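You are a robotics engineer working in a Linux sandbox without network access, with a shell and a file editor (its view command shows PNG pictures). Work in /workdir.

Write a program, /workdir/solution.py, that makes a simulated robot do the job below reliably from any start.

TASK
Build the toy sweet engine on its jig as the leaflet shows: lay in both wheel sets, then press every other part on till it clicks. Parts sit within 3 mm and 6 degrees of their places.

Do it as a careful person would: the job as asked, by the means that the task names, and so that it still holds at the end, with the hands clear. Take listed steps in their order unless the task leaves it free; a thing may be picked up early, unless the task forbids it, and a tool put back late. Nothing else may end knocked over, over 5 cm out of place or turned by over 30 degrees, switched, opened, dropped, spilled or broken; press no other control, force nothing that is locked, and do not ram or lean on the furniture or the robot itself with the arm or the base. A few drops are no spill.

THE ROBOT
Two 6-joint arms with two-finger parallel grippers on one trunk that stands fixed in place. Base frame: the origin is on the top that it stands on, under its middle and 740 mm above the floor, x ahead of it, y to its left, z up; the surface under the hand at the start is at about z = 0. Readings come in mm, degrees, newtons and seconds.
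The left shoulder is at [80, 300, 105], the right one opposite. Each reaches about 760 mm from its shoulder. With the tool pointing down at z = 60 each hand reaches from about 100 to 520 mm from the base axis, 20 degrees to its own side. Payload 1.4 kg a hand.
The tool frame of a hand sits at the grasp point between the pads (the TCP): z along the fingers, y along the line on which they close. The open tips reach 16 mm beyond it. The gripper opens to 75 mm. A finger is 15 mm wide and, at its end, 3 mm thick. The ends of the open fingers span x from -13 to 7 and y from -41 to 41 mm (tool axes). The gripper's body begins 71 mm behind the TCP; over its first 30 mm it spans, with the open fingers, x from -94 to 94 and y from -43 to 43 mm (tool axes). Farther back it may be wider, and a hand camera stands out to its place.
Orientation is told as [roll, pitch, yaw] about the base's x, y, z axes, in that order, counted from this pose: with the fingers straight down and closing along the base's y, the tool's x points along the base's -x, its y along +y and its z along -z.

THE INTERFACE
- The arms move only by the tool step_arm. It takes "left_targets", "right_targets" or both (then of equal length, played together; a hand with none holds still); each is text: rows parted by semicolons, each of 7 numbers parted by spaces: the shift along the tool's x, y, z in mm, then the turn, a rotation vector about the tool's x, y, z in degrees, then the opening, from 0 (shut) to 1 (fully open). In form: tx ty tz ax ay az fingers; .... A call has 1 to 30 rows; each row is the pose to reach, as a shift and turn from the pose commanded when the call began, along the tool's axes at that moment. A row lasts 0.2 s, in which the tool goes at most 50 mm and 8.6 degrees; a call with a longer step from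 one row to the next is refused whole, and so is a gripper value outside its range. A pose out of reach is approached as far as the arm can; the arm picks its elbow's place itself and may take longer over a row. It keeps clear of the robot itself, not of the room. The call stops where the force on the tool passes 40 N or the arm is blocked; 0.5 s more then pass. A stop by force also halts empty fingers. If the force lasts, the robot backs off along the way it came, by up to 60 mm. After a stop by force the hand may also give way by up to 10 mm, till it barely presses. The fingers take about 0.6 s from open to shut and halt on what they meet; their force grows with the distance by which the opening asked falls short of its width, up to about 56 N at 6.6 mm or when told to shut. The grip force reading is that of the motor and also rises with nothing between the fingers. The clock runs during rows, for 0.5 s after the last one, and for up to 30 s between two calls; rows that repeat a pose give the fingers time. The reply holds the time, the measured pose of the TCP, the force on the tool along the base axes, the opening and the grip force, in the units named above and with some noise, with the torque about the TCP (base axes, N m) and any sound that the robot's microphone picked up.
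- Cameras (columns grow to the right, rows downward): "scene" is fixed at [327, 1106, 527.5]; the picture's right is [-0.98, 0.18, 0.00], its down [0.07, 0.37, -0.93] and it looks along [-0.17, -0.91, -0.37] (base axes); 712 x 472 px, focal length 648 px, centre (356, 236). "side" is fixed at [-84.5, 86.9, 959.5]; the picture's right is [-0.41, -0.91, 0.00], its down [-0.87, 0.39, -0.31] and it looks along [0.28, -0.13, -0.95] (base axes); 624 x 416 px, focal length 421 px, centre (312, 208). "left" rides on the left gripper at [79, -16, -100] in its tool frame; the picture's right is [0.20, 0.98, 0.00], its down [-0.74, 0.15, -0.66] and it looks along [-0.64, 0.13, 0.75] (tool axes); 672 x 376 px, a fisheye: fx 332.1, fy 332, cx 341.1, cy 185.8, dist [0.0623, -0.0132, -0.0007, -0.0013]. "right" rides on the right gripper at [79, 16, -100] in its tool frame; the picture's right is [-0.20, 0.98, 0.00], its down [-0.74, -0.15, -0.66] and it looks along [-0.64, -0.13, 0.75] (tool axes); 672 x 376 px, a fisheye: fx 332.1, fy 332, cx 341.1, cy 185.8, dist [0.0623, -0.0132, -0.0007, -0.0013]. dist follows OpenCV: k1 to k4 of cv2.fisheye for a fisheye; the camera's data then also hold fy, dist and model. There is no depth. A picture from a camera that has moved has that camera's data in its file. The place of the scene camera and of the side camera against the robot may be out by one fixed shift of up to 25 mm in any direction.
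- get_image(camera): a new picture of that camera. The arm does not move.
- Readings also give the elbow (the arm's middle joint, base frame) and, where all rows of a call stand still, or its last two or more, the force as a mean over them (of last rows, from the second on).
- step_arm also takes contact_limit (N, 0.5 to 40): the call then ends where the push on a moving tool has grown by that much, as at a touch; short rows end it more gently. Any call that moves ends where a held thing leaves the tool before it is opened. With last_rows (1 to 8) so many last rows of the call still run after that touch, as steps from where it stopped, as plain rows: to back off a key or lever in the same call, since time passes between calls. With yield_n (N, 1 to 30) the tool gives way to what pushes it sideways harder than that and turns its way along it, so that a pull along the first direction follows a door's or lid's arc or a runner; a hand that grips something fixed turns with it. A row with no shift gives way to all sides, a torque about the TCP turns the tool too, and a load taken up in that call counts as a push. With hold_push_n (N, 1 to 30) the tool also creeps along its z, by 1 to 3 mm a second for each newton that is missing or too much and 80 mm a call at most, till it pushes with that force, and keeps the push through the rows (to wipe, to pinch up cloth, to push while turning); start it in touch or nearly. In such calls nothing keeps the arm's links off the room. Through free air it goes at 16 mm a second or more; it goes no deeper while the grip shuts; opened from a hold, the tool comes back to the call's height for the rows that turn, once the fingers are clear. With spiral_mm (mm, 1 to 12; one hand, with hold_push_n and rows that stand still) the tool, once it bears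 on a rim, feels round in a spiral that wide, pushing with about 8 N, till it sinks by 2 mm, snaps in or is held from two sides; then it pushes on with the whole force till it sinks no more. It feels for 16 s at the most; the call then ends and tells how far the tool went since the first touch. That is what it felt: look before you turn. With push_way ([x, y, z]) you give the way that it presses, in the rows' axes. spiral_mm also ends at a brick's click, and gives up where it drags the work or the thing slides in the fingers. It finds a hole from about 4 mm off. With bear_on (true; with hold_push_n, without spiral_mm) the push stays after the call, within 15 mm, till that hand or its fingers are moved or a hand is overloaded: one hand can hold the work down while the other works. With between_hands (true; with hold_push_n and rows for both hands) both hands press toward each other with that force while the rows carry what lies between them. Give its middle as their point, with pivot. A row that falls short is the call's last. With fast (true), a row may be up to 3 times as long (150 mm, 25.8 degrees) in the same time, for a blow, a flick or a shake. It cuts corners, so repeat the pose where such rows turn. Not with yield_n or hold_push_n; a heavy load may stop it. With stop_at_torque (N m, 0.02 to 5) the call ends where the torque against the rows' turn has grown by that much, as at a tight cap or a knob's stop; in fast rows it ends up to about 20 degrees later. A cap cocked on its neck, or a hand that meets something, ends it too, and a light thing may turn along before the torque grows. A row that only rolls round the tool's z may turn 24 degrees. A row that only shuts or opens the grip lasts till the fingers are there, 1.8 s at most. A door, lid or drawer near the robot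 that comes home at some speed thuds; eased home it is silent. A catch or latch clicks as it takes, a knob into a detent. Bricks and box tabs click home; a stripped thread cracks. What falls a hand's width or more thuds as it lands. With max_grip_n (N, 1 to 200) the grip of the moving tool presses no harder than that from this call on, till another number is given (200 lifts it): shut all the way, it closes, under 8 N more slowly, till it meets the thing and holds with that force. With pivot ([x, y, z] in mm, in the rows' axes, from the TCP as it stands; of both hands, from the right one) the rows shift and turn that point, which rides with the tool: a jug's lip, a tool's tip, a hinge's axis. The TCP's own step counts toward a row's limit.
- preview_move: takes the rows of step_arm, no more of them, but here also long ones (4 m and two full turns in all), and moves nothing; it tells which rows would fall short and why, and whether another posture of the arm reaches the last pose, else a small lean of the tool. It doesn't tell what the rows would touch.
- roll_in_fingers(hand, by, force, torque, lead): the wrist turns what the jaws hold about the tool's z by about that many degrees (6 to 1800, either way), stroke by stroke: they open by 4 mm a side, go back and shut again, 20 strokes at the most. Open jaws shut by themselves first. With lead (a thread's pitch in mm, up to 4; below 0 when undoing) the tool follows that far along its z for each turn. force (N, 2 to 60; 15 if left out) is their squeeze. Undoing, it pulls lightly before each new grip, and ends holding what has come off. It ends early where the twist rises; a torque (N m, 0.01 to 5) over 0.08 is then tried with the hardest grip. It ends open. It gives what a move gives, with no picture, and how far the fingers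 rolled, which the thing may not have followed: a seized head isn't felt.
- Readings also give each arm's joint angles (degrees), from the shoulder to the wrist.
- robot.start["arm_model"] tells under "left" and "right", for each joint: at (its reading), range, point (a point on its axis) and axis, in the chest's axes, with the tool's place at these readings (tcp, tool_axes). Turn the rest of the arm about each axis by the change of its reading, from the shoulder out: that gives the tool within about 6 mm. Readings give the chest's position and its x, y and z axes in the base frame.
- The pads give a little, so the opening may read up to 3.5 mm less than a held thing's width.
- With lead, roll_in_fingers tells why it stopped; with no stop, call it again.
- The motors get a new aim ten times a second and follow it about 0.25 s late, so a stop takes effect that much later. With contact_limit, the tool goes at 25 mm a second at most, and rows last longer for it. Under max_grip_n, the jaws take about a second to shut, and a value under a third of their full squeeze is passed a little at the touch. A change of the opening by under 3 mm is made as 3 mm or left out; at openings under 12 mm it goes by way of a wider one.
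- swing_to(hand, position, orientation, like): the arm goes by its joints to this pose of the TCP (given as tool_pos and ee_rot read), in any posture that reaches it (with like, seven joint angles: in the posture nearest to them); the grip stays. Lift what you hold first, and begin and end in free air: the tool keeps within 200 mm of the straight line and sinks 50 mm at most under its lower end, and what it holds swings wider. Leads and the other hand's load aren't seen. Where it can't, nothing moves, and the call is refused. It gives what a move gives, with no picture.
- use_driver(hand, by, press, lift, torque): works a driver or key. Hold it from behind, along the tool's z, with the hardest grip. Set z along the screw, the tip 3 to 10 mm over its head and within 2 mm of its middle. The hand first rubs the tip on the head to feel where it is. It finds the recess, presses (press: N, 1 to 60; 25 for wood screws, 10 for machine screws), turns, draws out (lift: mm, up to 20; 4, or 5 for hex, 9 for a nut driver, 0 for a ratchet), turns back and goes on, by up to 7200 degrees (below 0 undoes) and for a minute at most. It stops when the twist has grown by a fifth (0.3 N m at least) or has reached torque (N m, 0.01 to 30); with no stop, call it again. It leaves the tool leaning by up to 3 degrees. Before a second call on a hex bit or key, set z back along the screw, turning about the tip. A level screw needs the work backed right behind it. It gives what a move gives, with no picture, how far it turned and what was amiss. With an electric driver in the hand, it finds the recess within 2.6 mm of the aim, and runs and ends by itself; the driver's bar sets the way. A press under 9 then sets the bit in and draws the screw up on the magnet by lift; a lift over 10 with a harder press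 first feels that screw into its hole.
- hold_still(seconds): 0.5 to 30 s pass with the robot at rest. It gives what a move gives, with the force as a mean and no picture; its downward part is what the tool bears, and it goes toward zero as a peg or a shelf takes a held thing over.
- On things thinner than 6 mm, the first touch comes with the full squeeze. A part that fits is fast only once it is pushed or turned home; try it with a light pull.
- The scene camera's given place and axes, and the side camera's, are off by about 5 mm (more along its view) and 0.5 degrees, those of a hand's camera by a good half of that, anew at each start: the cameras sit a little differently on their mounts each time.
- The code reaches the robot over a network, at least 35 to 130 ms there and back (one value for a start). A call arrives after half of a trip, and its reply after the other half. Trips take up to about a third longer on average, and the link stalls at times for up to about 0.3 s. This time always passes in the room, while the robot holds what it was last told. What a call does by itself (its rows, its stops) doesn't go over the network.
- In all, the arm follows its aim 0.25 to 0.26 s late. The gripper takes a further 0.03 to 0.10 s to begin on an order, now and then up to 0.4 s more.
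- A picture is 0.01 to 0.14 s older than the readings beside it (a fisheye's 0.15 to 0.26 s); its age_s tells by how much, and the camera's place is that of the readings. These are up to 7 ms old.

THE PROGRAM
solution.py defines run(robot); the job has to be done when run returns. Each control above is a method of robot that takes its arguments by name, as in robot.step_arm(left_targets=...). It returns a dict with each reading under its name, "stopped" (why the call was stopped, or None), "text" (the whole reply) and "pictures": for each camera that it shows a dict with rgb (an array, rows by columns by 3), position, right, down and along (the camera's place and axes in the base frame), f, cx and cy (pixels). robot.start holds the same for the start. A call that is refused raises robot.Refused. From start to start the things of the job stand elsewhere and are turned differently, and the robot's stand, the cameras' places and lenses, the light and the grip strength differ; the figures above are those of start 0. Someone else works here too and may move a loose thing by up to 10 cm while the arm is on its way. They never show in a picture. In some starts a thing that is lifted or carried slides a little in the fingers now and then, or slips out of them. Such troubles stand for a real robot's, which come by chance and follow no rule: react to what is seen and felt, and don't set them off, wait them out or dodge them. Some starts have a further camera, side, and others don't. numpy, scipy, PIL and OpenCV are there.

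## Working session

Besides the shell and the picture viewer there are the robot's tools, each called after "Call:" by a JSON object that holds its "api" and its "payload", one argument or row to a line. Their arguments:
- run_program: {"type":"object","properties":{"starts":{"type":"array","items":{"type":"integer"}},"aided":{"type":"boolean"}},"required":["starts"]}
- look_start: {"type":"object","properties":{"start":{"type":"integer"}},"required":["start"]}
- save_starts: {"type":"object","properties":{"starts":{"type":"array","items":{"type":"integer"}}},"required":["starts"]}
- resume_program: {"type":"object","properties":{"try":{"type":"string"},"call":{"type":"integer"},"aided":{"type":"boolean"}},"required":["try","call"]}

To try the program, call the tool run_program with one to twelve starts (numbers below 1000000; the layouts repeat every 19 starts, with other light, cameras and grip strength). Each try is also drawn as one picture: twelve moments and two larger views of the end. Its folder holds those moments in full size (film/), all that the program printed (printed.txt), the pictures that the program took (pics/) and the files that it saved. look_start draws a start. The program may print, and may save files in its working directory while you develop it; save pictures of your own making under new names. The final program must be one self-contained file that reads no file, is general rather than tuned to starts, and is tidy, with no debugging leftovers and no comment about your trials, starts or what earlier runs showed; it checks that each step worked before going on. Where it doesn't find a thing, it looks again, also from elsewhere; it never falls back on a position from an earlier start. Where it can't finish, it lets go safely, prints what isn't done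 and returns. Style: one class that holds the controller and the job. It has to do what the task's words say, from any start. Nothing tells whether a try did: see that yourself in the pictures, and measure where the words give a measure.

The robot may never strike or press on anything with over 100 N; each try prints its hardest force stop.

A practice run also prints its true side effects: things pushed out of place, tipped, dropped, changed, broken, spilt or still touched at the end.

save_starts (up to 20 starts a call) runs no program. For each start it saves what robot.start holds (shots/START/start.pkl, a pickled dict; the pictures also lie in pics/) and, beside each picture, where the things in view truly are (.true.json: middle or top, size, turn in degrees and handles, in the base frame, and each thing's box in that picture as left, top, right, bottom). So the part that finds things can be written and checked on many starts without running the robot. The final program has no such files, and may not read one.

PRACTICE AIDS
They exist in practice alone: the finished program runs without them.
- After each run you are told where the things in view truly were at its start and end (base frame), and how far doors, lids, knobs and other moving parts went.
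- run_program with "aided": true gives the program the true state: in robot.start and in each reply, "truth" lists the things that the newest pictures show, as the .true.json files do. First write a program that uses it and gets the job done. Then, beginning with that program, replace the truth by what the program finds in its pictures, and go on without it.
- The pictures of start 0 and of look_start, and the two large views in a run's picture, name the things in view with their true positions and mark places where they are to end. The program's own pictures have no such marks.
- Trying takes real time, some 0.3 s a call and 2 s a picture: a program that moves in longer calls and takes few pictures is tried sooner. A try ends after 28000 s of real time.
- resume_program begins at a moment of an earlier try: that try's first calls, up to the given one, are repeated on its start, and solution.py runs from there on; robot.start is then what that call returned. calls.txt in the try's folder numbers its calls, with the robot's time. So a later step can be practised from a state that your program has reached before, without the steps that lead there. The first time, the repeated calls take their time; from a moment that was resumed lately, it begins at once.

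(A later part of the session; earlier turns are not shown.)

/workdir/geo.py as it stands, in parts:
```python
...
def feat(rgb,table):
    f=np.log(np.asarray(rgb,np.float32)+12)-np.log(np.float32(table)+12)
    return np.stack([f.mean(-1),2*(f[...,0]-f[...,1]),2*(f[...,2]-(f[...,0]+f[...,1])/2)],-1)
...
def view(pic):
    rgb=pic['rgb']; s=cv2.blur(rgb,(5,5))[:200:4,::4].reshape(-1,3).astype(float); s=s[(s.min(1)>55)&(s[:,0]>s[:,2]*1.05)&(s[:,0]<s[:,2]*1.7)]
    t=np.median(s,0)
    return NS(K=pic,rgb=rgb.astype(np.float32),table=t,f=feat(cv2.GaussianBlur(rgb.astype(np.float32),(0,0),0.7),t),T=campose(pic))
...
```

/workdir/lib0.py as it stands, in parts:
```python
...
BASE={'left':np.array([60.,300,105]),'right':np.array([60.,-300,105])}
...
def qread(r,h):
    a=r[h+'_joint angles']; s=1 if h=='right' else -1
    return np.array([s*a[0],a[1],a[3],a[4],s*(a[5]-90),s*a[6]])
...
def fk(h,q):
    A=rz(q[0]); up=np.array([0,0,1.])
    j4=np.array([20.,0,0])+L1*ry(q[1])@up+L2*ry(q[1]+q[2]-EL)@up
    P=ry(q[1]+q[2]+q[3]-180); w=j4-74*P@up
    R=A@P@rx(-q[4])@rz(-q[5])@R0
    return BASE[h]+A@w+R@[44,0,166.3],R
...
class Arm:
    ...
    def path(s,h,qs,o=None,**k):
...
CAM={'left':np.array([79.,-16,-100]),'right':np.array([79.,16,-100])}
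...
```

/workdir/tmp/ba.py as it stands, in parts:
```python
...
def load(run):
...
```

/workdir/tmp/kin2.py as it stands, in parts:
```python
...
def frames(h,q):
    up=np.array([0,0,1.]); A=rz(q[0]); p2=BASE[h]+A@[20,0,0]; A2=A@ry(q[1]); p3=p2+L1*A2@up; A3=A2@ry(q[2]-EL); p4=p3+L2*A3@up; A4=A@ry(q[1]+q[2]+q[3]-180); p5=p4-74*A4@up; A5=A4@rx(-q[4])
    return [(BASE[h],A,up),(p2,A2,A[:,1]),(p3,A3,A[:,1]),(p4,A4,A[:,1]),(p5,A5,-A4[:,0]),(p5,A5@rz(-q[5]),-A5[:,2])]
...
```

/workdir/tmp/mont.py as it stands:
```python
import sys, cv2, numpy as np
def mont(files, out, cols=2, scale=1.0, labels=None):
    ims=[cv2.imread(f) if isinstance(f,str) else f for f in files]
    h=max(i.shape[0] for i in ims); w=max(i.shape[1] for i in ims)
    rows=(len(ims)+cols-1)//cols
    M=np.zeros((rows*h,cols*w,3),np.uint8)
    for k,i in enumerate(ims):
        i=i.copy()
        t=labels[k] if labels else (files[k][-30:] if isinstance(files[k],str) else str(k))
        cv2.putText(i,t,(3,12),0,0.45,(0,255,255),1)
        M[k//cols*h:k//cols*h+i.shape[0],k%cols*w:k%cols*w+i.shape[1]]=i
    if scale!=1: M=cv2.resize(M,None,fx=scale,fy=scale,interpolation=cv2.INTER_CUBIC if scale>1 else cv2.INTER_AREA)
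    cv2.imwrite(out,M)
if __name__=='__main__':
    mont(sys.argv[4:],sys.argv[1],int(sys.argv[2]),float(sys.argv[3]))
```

View /workdir/tmp/a.png

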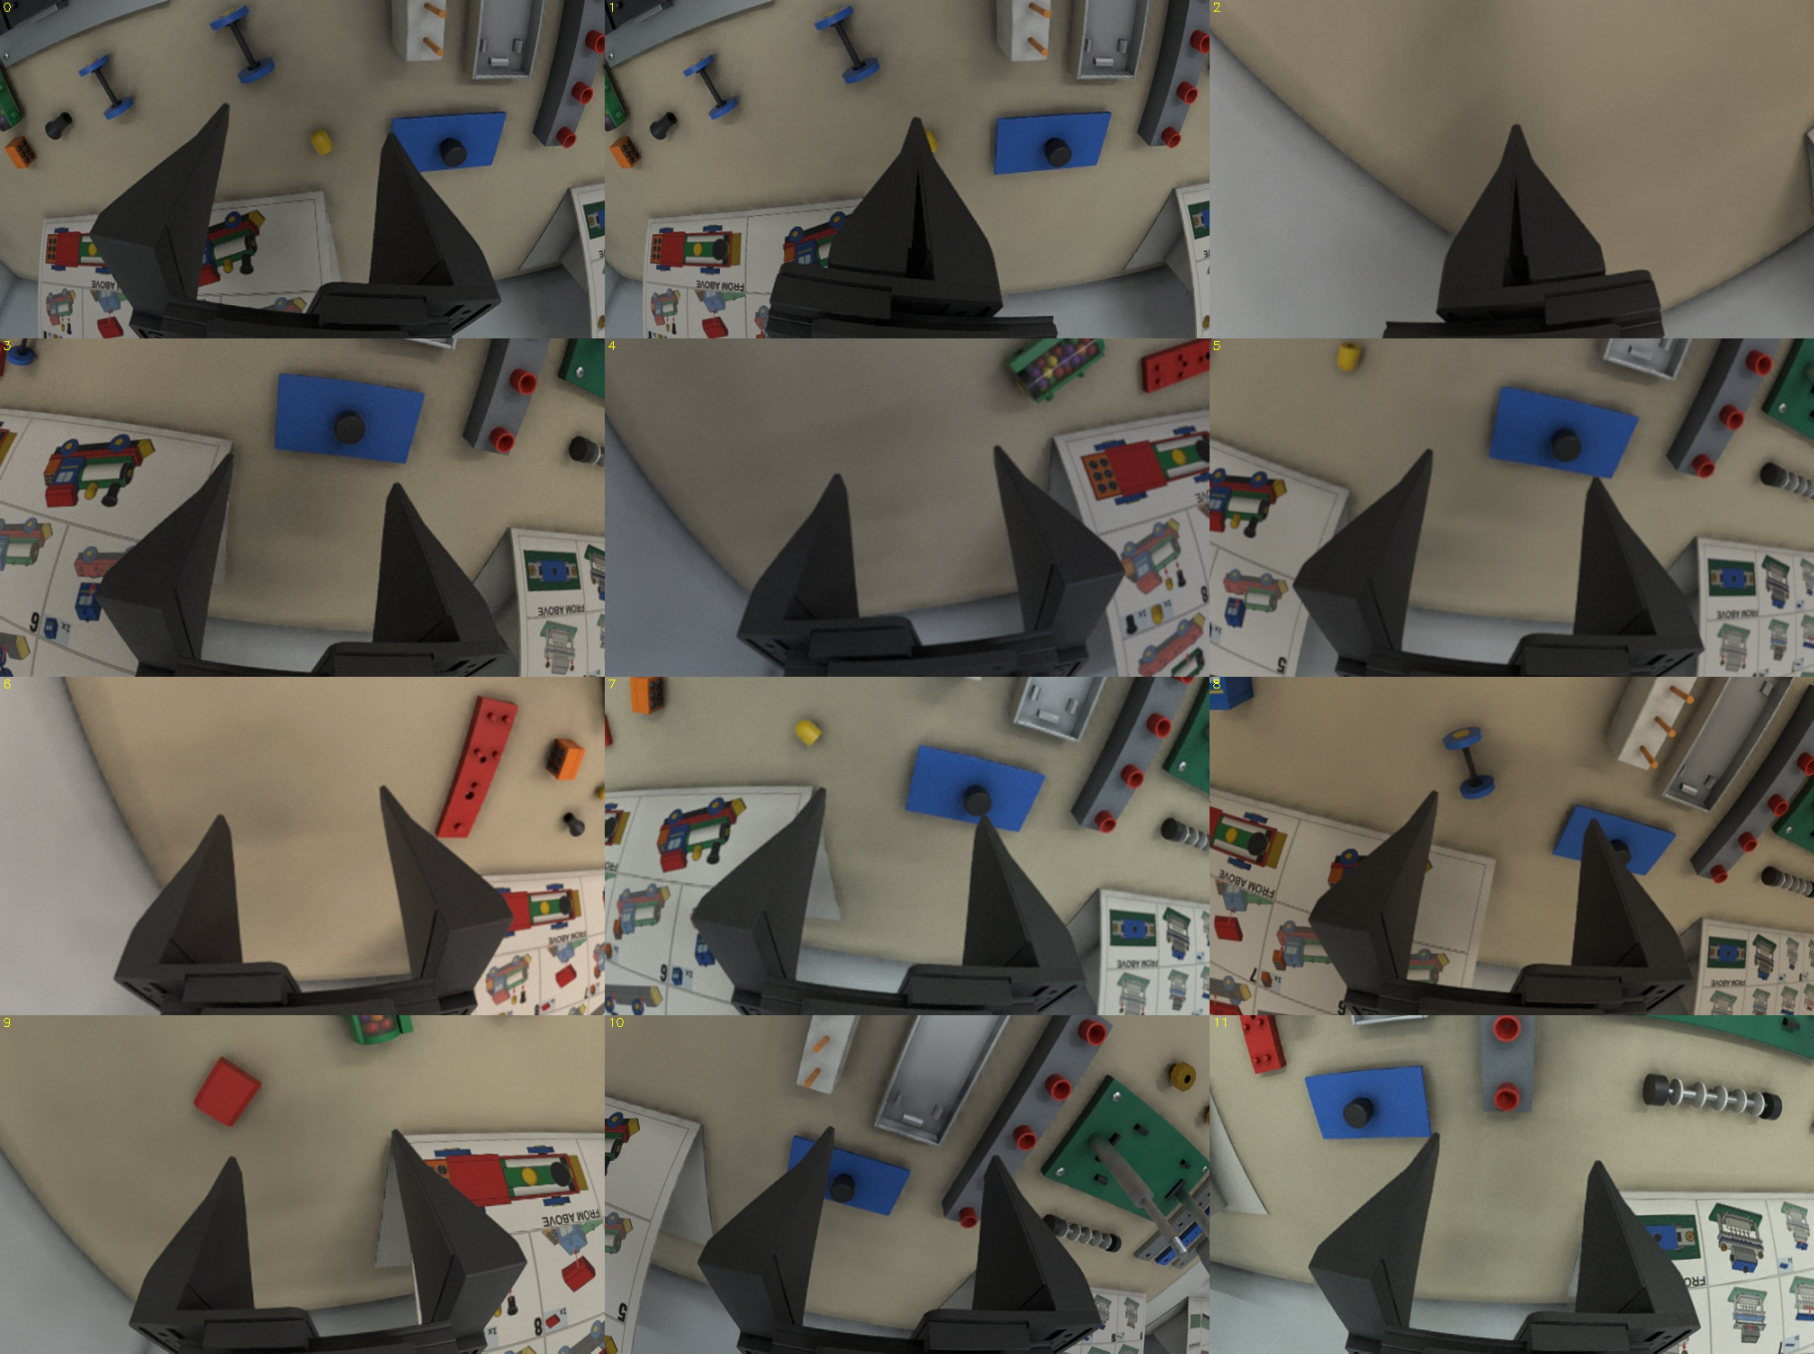

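```bash
cd /workdir && cat > tmp/t6.py <<'E'
import sys; sys.path[:0]=['/workdir','/workdir/tmp']
import pickle,cv2,numpy as np
from mont import mont
from geo import *
ims=[]
for s in (1,5,7,11,13,4):
    r=pickle.load(open(f'shots/{s}/start.pkl','rb')); p=r['pictures']['left' if s%2 else 'right']; V=view(p)
    f=feat(cv2.GaussianBlur(V.rgb,(0,0),1.5),V.table)
    print(s,V.table)
    ims+=[np.ascontiguousarray(p['rgb'][:,:,::-1]),np.clip(128+np.dstack([f[...,2],f[...,1]*0,f[...,1]])*500,0,255).astype(np.uint8),
      cv2.cvtColor(((np.abs(f[...,2])<0.09)&(np.abs(f[...,1])<0.08)&(f[...,0]>-.5)).astype(np.uint8)*255,cv2.COLOR_GRAY2BGR)]
mont(ims,'tmp/a.png',3,.7)
E
python3 tmp/t6.py
```

```text
1 [120. 111.  92.]
5 [131. 127. 109.]
7 [120. 107.  84.]
11 [110. 105.  90.]
13 [146. 144. 121.]
4 [155. 138. 112.]
```

View /workdir/tmp/a.png

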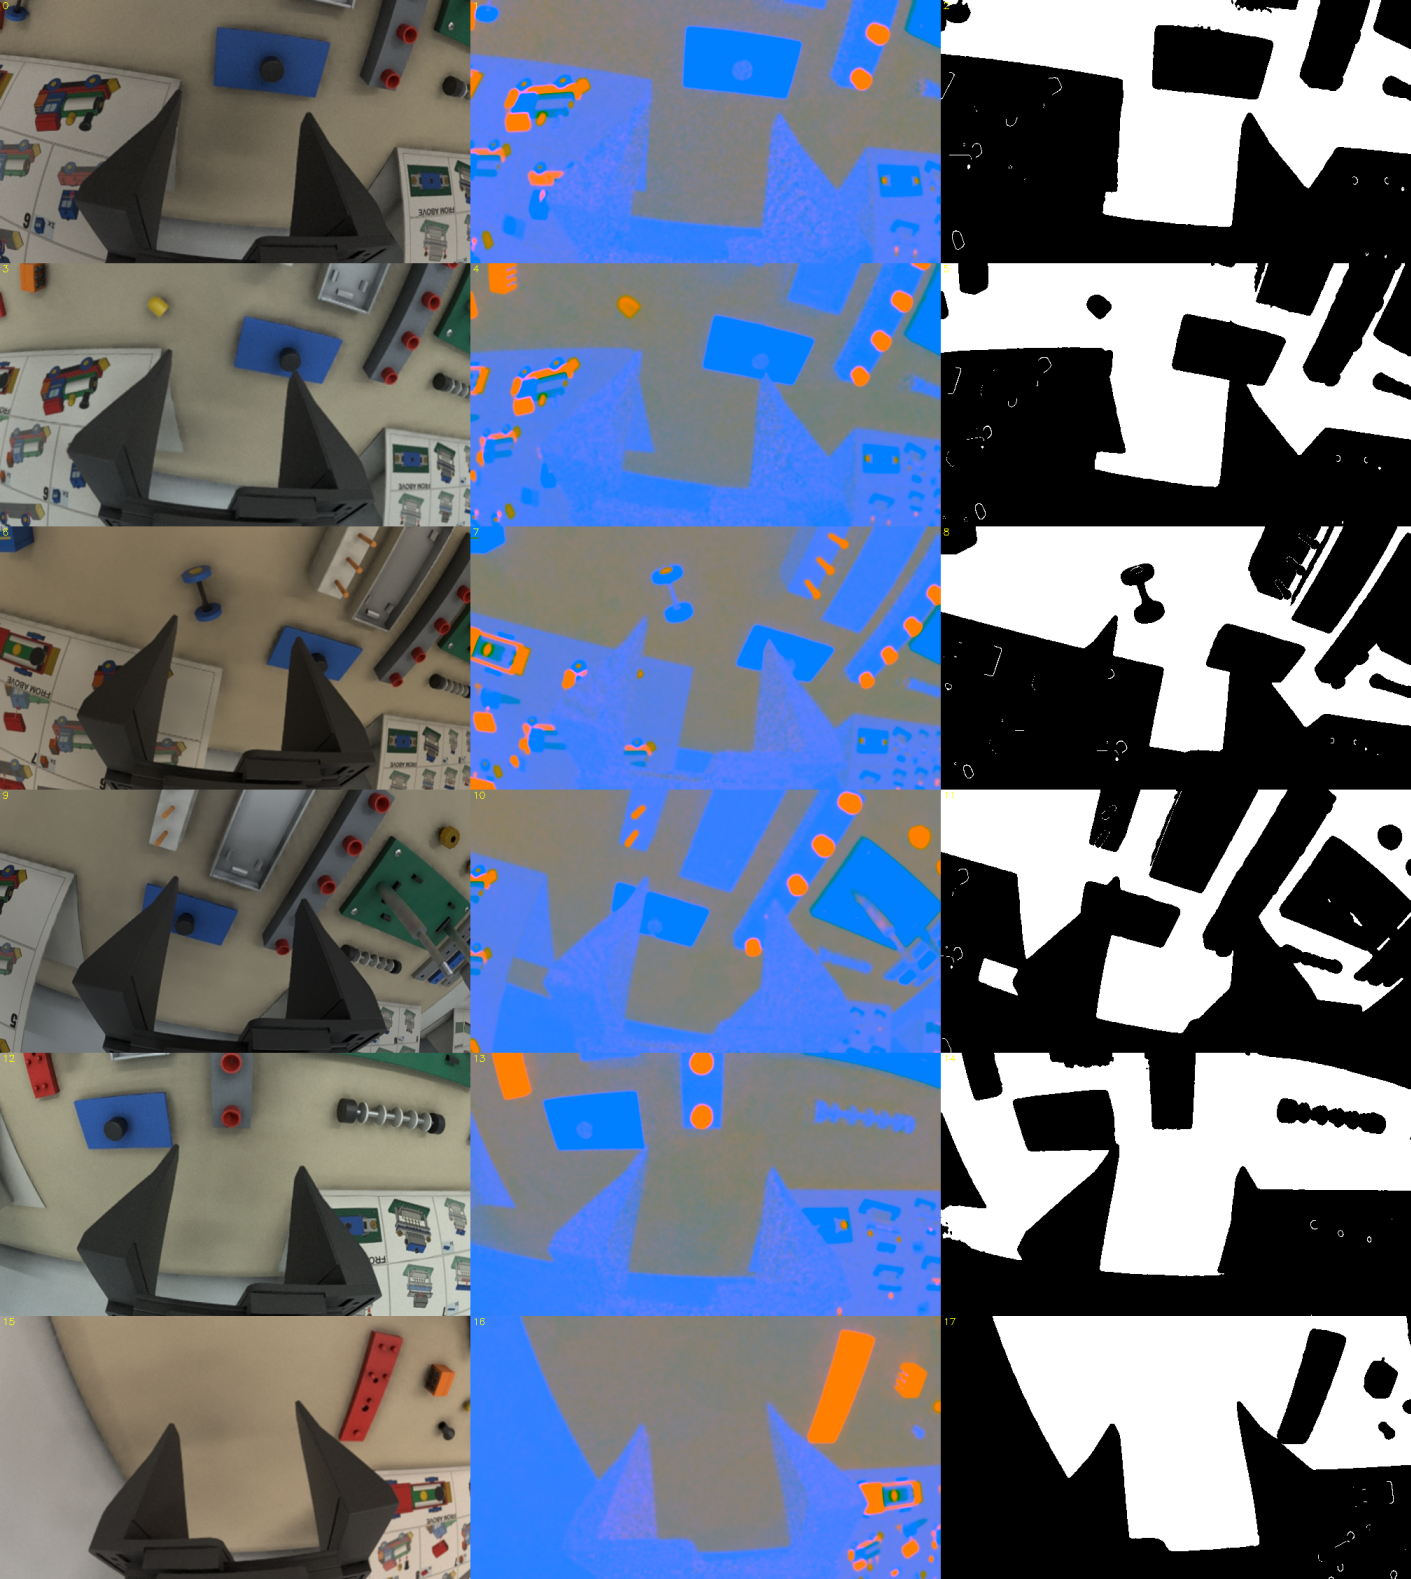

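```bash
cd /workdir
cat > tmp/t7.py <<'E'
import sys; sys.path[:0]=['/workdir','/workdir/tmp']
from lib0 import *
from kin2 import frames
np.set_printoptions(suppress=True,linewidth=220,precision=2)
for run in('004_start9','005_start10'):
  A=pickle.load(open(f'runs/{run}/log.pkl','rb'))
  for h in('left','right'):
    X=[];Y=[]
    for e in A:
        if e[0]!='move' or e[1]!=h or e[3]['stopped']: continue
        r=e[3]; q=qread(r,h); p=np.array(r[h+'_tool_pos']); F=np.array(r[h+'_force']); M=np.array(r[h+'_ft_torque'])
        X.append(q-e[2][-1]); Y.append([a@(np.cross((p-o)/1000,F)+M) for o,_,a in frames(h,q)])
    X=np.array(X);Y=np.array(Y); ok=np.abs(X).max(1)<2.5; X=X[ok];Y=Y[ok]
    print(run,h,len(X),[ (np.polyfit(X[:,j],Y[:,j],1).round(2).tolist(),np.corrcoef(X[:,j],Y[:,j])[0,1].round(2).item()) for j in range(6)])
for q in ([0,-25,85,88,0,0],[0,-30,100,88,0,0],[0,-20,95,85,0,0],[0,-10,80,85,30,90],[0,-10,80,85,-30,90],[0,0,70,85,30,-90],[0,0,70,85,-30,-90],[0,-15,85,85,30,90]):
    p,R=fk('right',np.array(q,float)); print(q,p-BASE['right']*[1,1,0],'cam',p+R@CAM['right']-BASE['right']*[1,1,0],'look',R@[-.64,-.13,.75],'body',p+R@[-94,0,-60]-BASE['right']*[1,1,0])
E
python3 tmp/t7.py; python3 - <<'E'
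import sys; sys.path[:0]=['/workdir','/workdir/tmp']
import pickle,cv2,numpy as np
from mont import mont
A=pickle.load(open('/workdir/runs/005_start10/log.pkl','rb'))
P=[np.ascontiguousarray(e[3]['pictures'][e[2]]['rgb'][:,:,::-1]) for e in A if e[0]=='pic' and e[1]=='grip' and e[2]=='left']
mont([(255*(p/255.)**.6).astype(np.uint8) for p in P],'/workdir/tmp/a.png',2,1.1)
E
```

```text
004_start9 left 29 [([0.6, 0.11], 0.55), ([-0.62, 0.12], -0.92), ([2.09, -0.1], 0.95), ([-0.88, 0.3], -0.66), ([-0.1, -0.02], -0.67), ([0.12, 0.04], 0.65)]
004_start9 right 29 [([0.79, 0.09], 0.55), ([-0.58, 0.12], -0.74), ([2.02, -0.1], 0.95), ([-1.4, 0.31], -0.85), ([-0.12, -0.08], -0.62), ([0.15, 0.03], 0.74)]
005_start10 left 28 [([0.75, 0.06], 0.77), ([-0.39, -0.02], -0.48), ([2.06, -0.1], 0.93), ([-1.12, 0.21], -0.77), ([-0.01, -0.05], -0.04), ([0.09, 0.09], 0.44)]
005_start10 right 186 [([0.6, -0.07], 0.73), ([-0.03, -0.17], -0.04), ([1.41, 0.51], 0.85), ([-0.41, 0.12], -0.29), ([0.03, 0.08], 0.09), ([0.1, -0.03], 0.68)]
[0, -25, 85, 88, 0, 0] [180.63   0.   291.62] cam [ 60.64  16.   334.57] look [ 0.94 -0.13 -0.3 ] body [228.55   0.   392.32]
[0, -30, 100, 88, 0, 0] [146.93   0.   234.52] cam [ 36.22  16.   297.65] look [ 0.87 -0.13 -0.46] body [211.6    0.   325.37]
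[0, -20, 95, 85, 0, 0] [191.67   0.   233.59] cam [ 83.23  16.   300.54] look [ 0.86 -0.13 -0.49] body [259.48   0.   322.12]
[0, -10, 80, 85, 30, 90] [285.3  -45.04 287.63] cam [279.89  73.37 337.09] look [ 0.02 -0.93 -0.35] body [243.47 -96.45 377.32]
[0, -10, 80, 85, -30, 90] [266.7  121.26 327.51] cam [227.91 139.67 448.56] look [ 0.29 -0.18 -0.93] body [264.61   9.85 332.01]
[0, 0, 70, 85, 30, -90] [ 312.55 -121.26  331.52] cam [ 244.75 -139.67  439.05] look [ 0.53  0.18 -0.82] body [310.45  -9.85 336.02]
[0, 0, 70, 85, -30, -90] [331.14  45.04 291.64] cam [296.73 -73.37 327.57] look [ 0.26  0.93 -0.24] body [289.32  96.45 381.33]
[0, -15, 85, 85, 30, 90] [262.81 -45.04 282.65] cam [257.41  73.37 332.1 ] look [ 0.02 -0.93 -0.35] body [220.99 -96.45 372.34]
```

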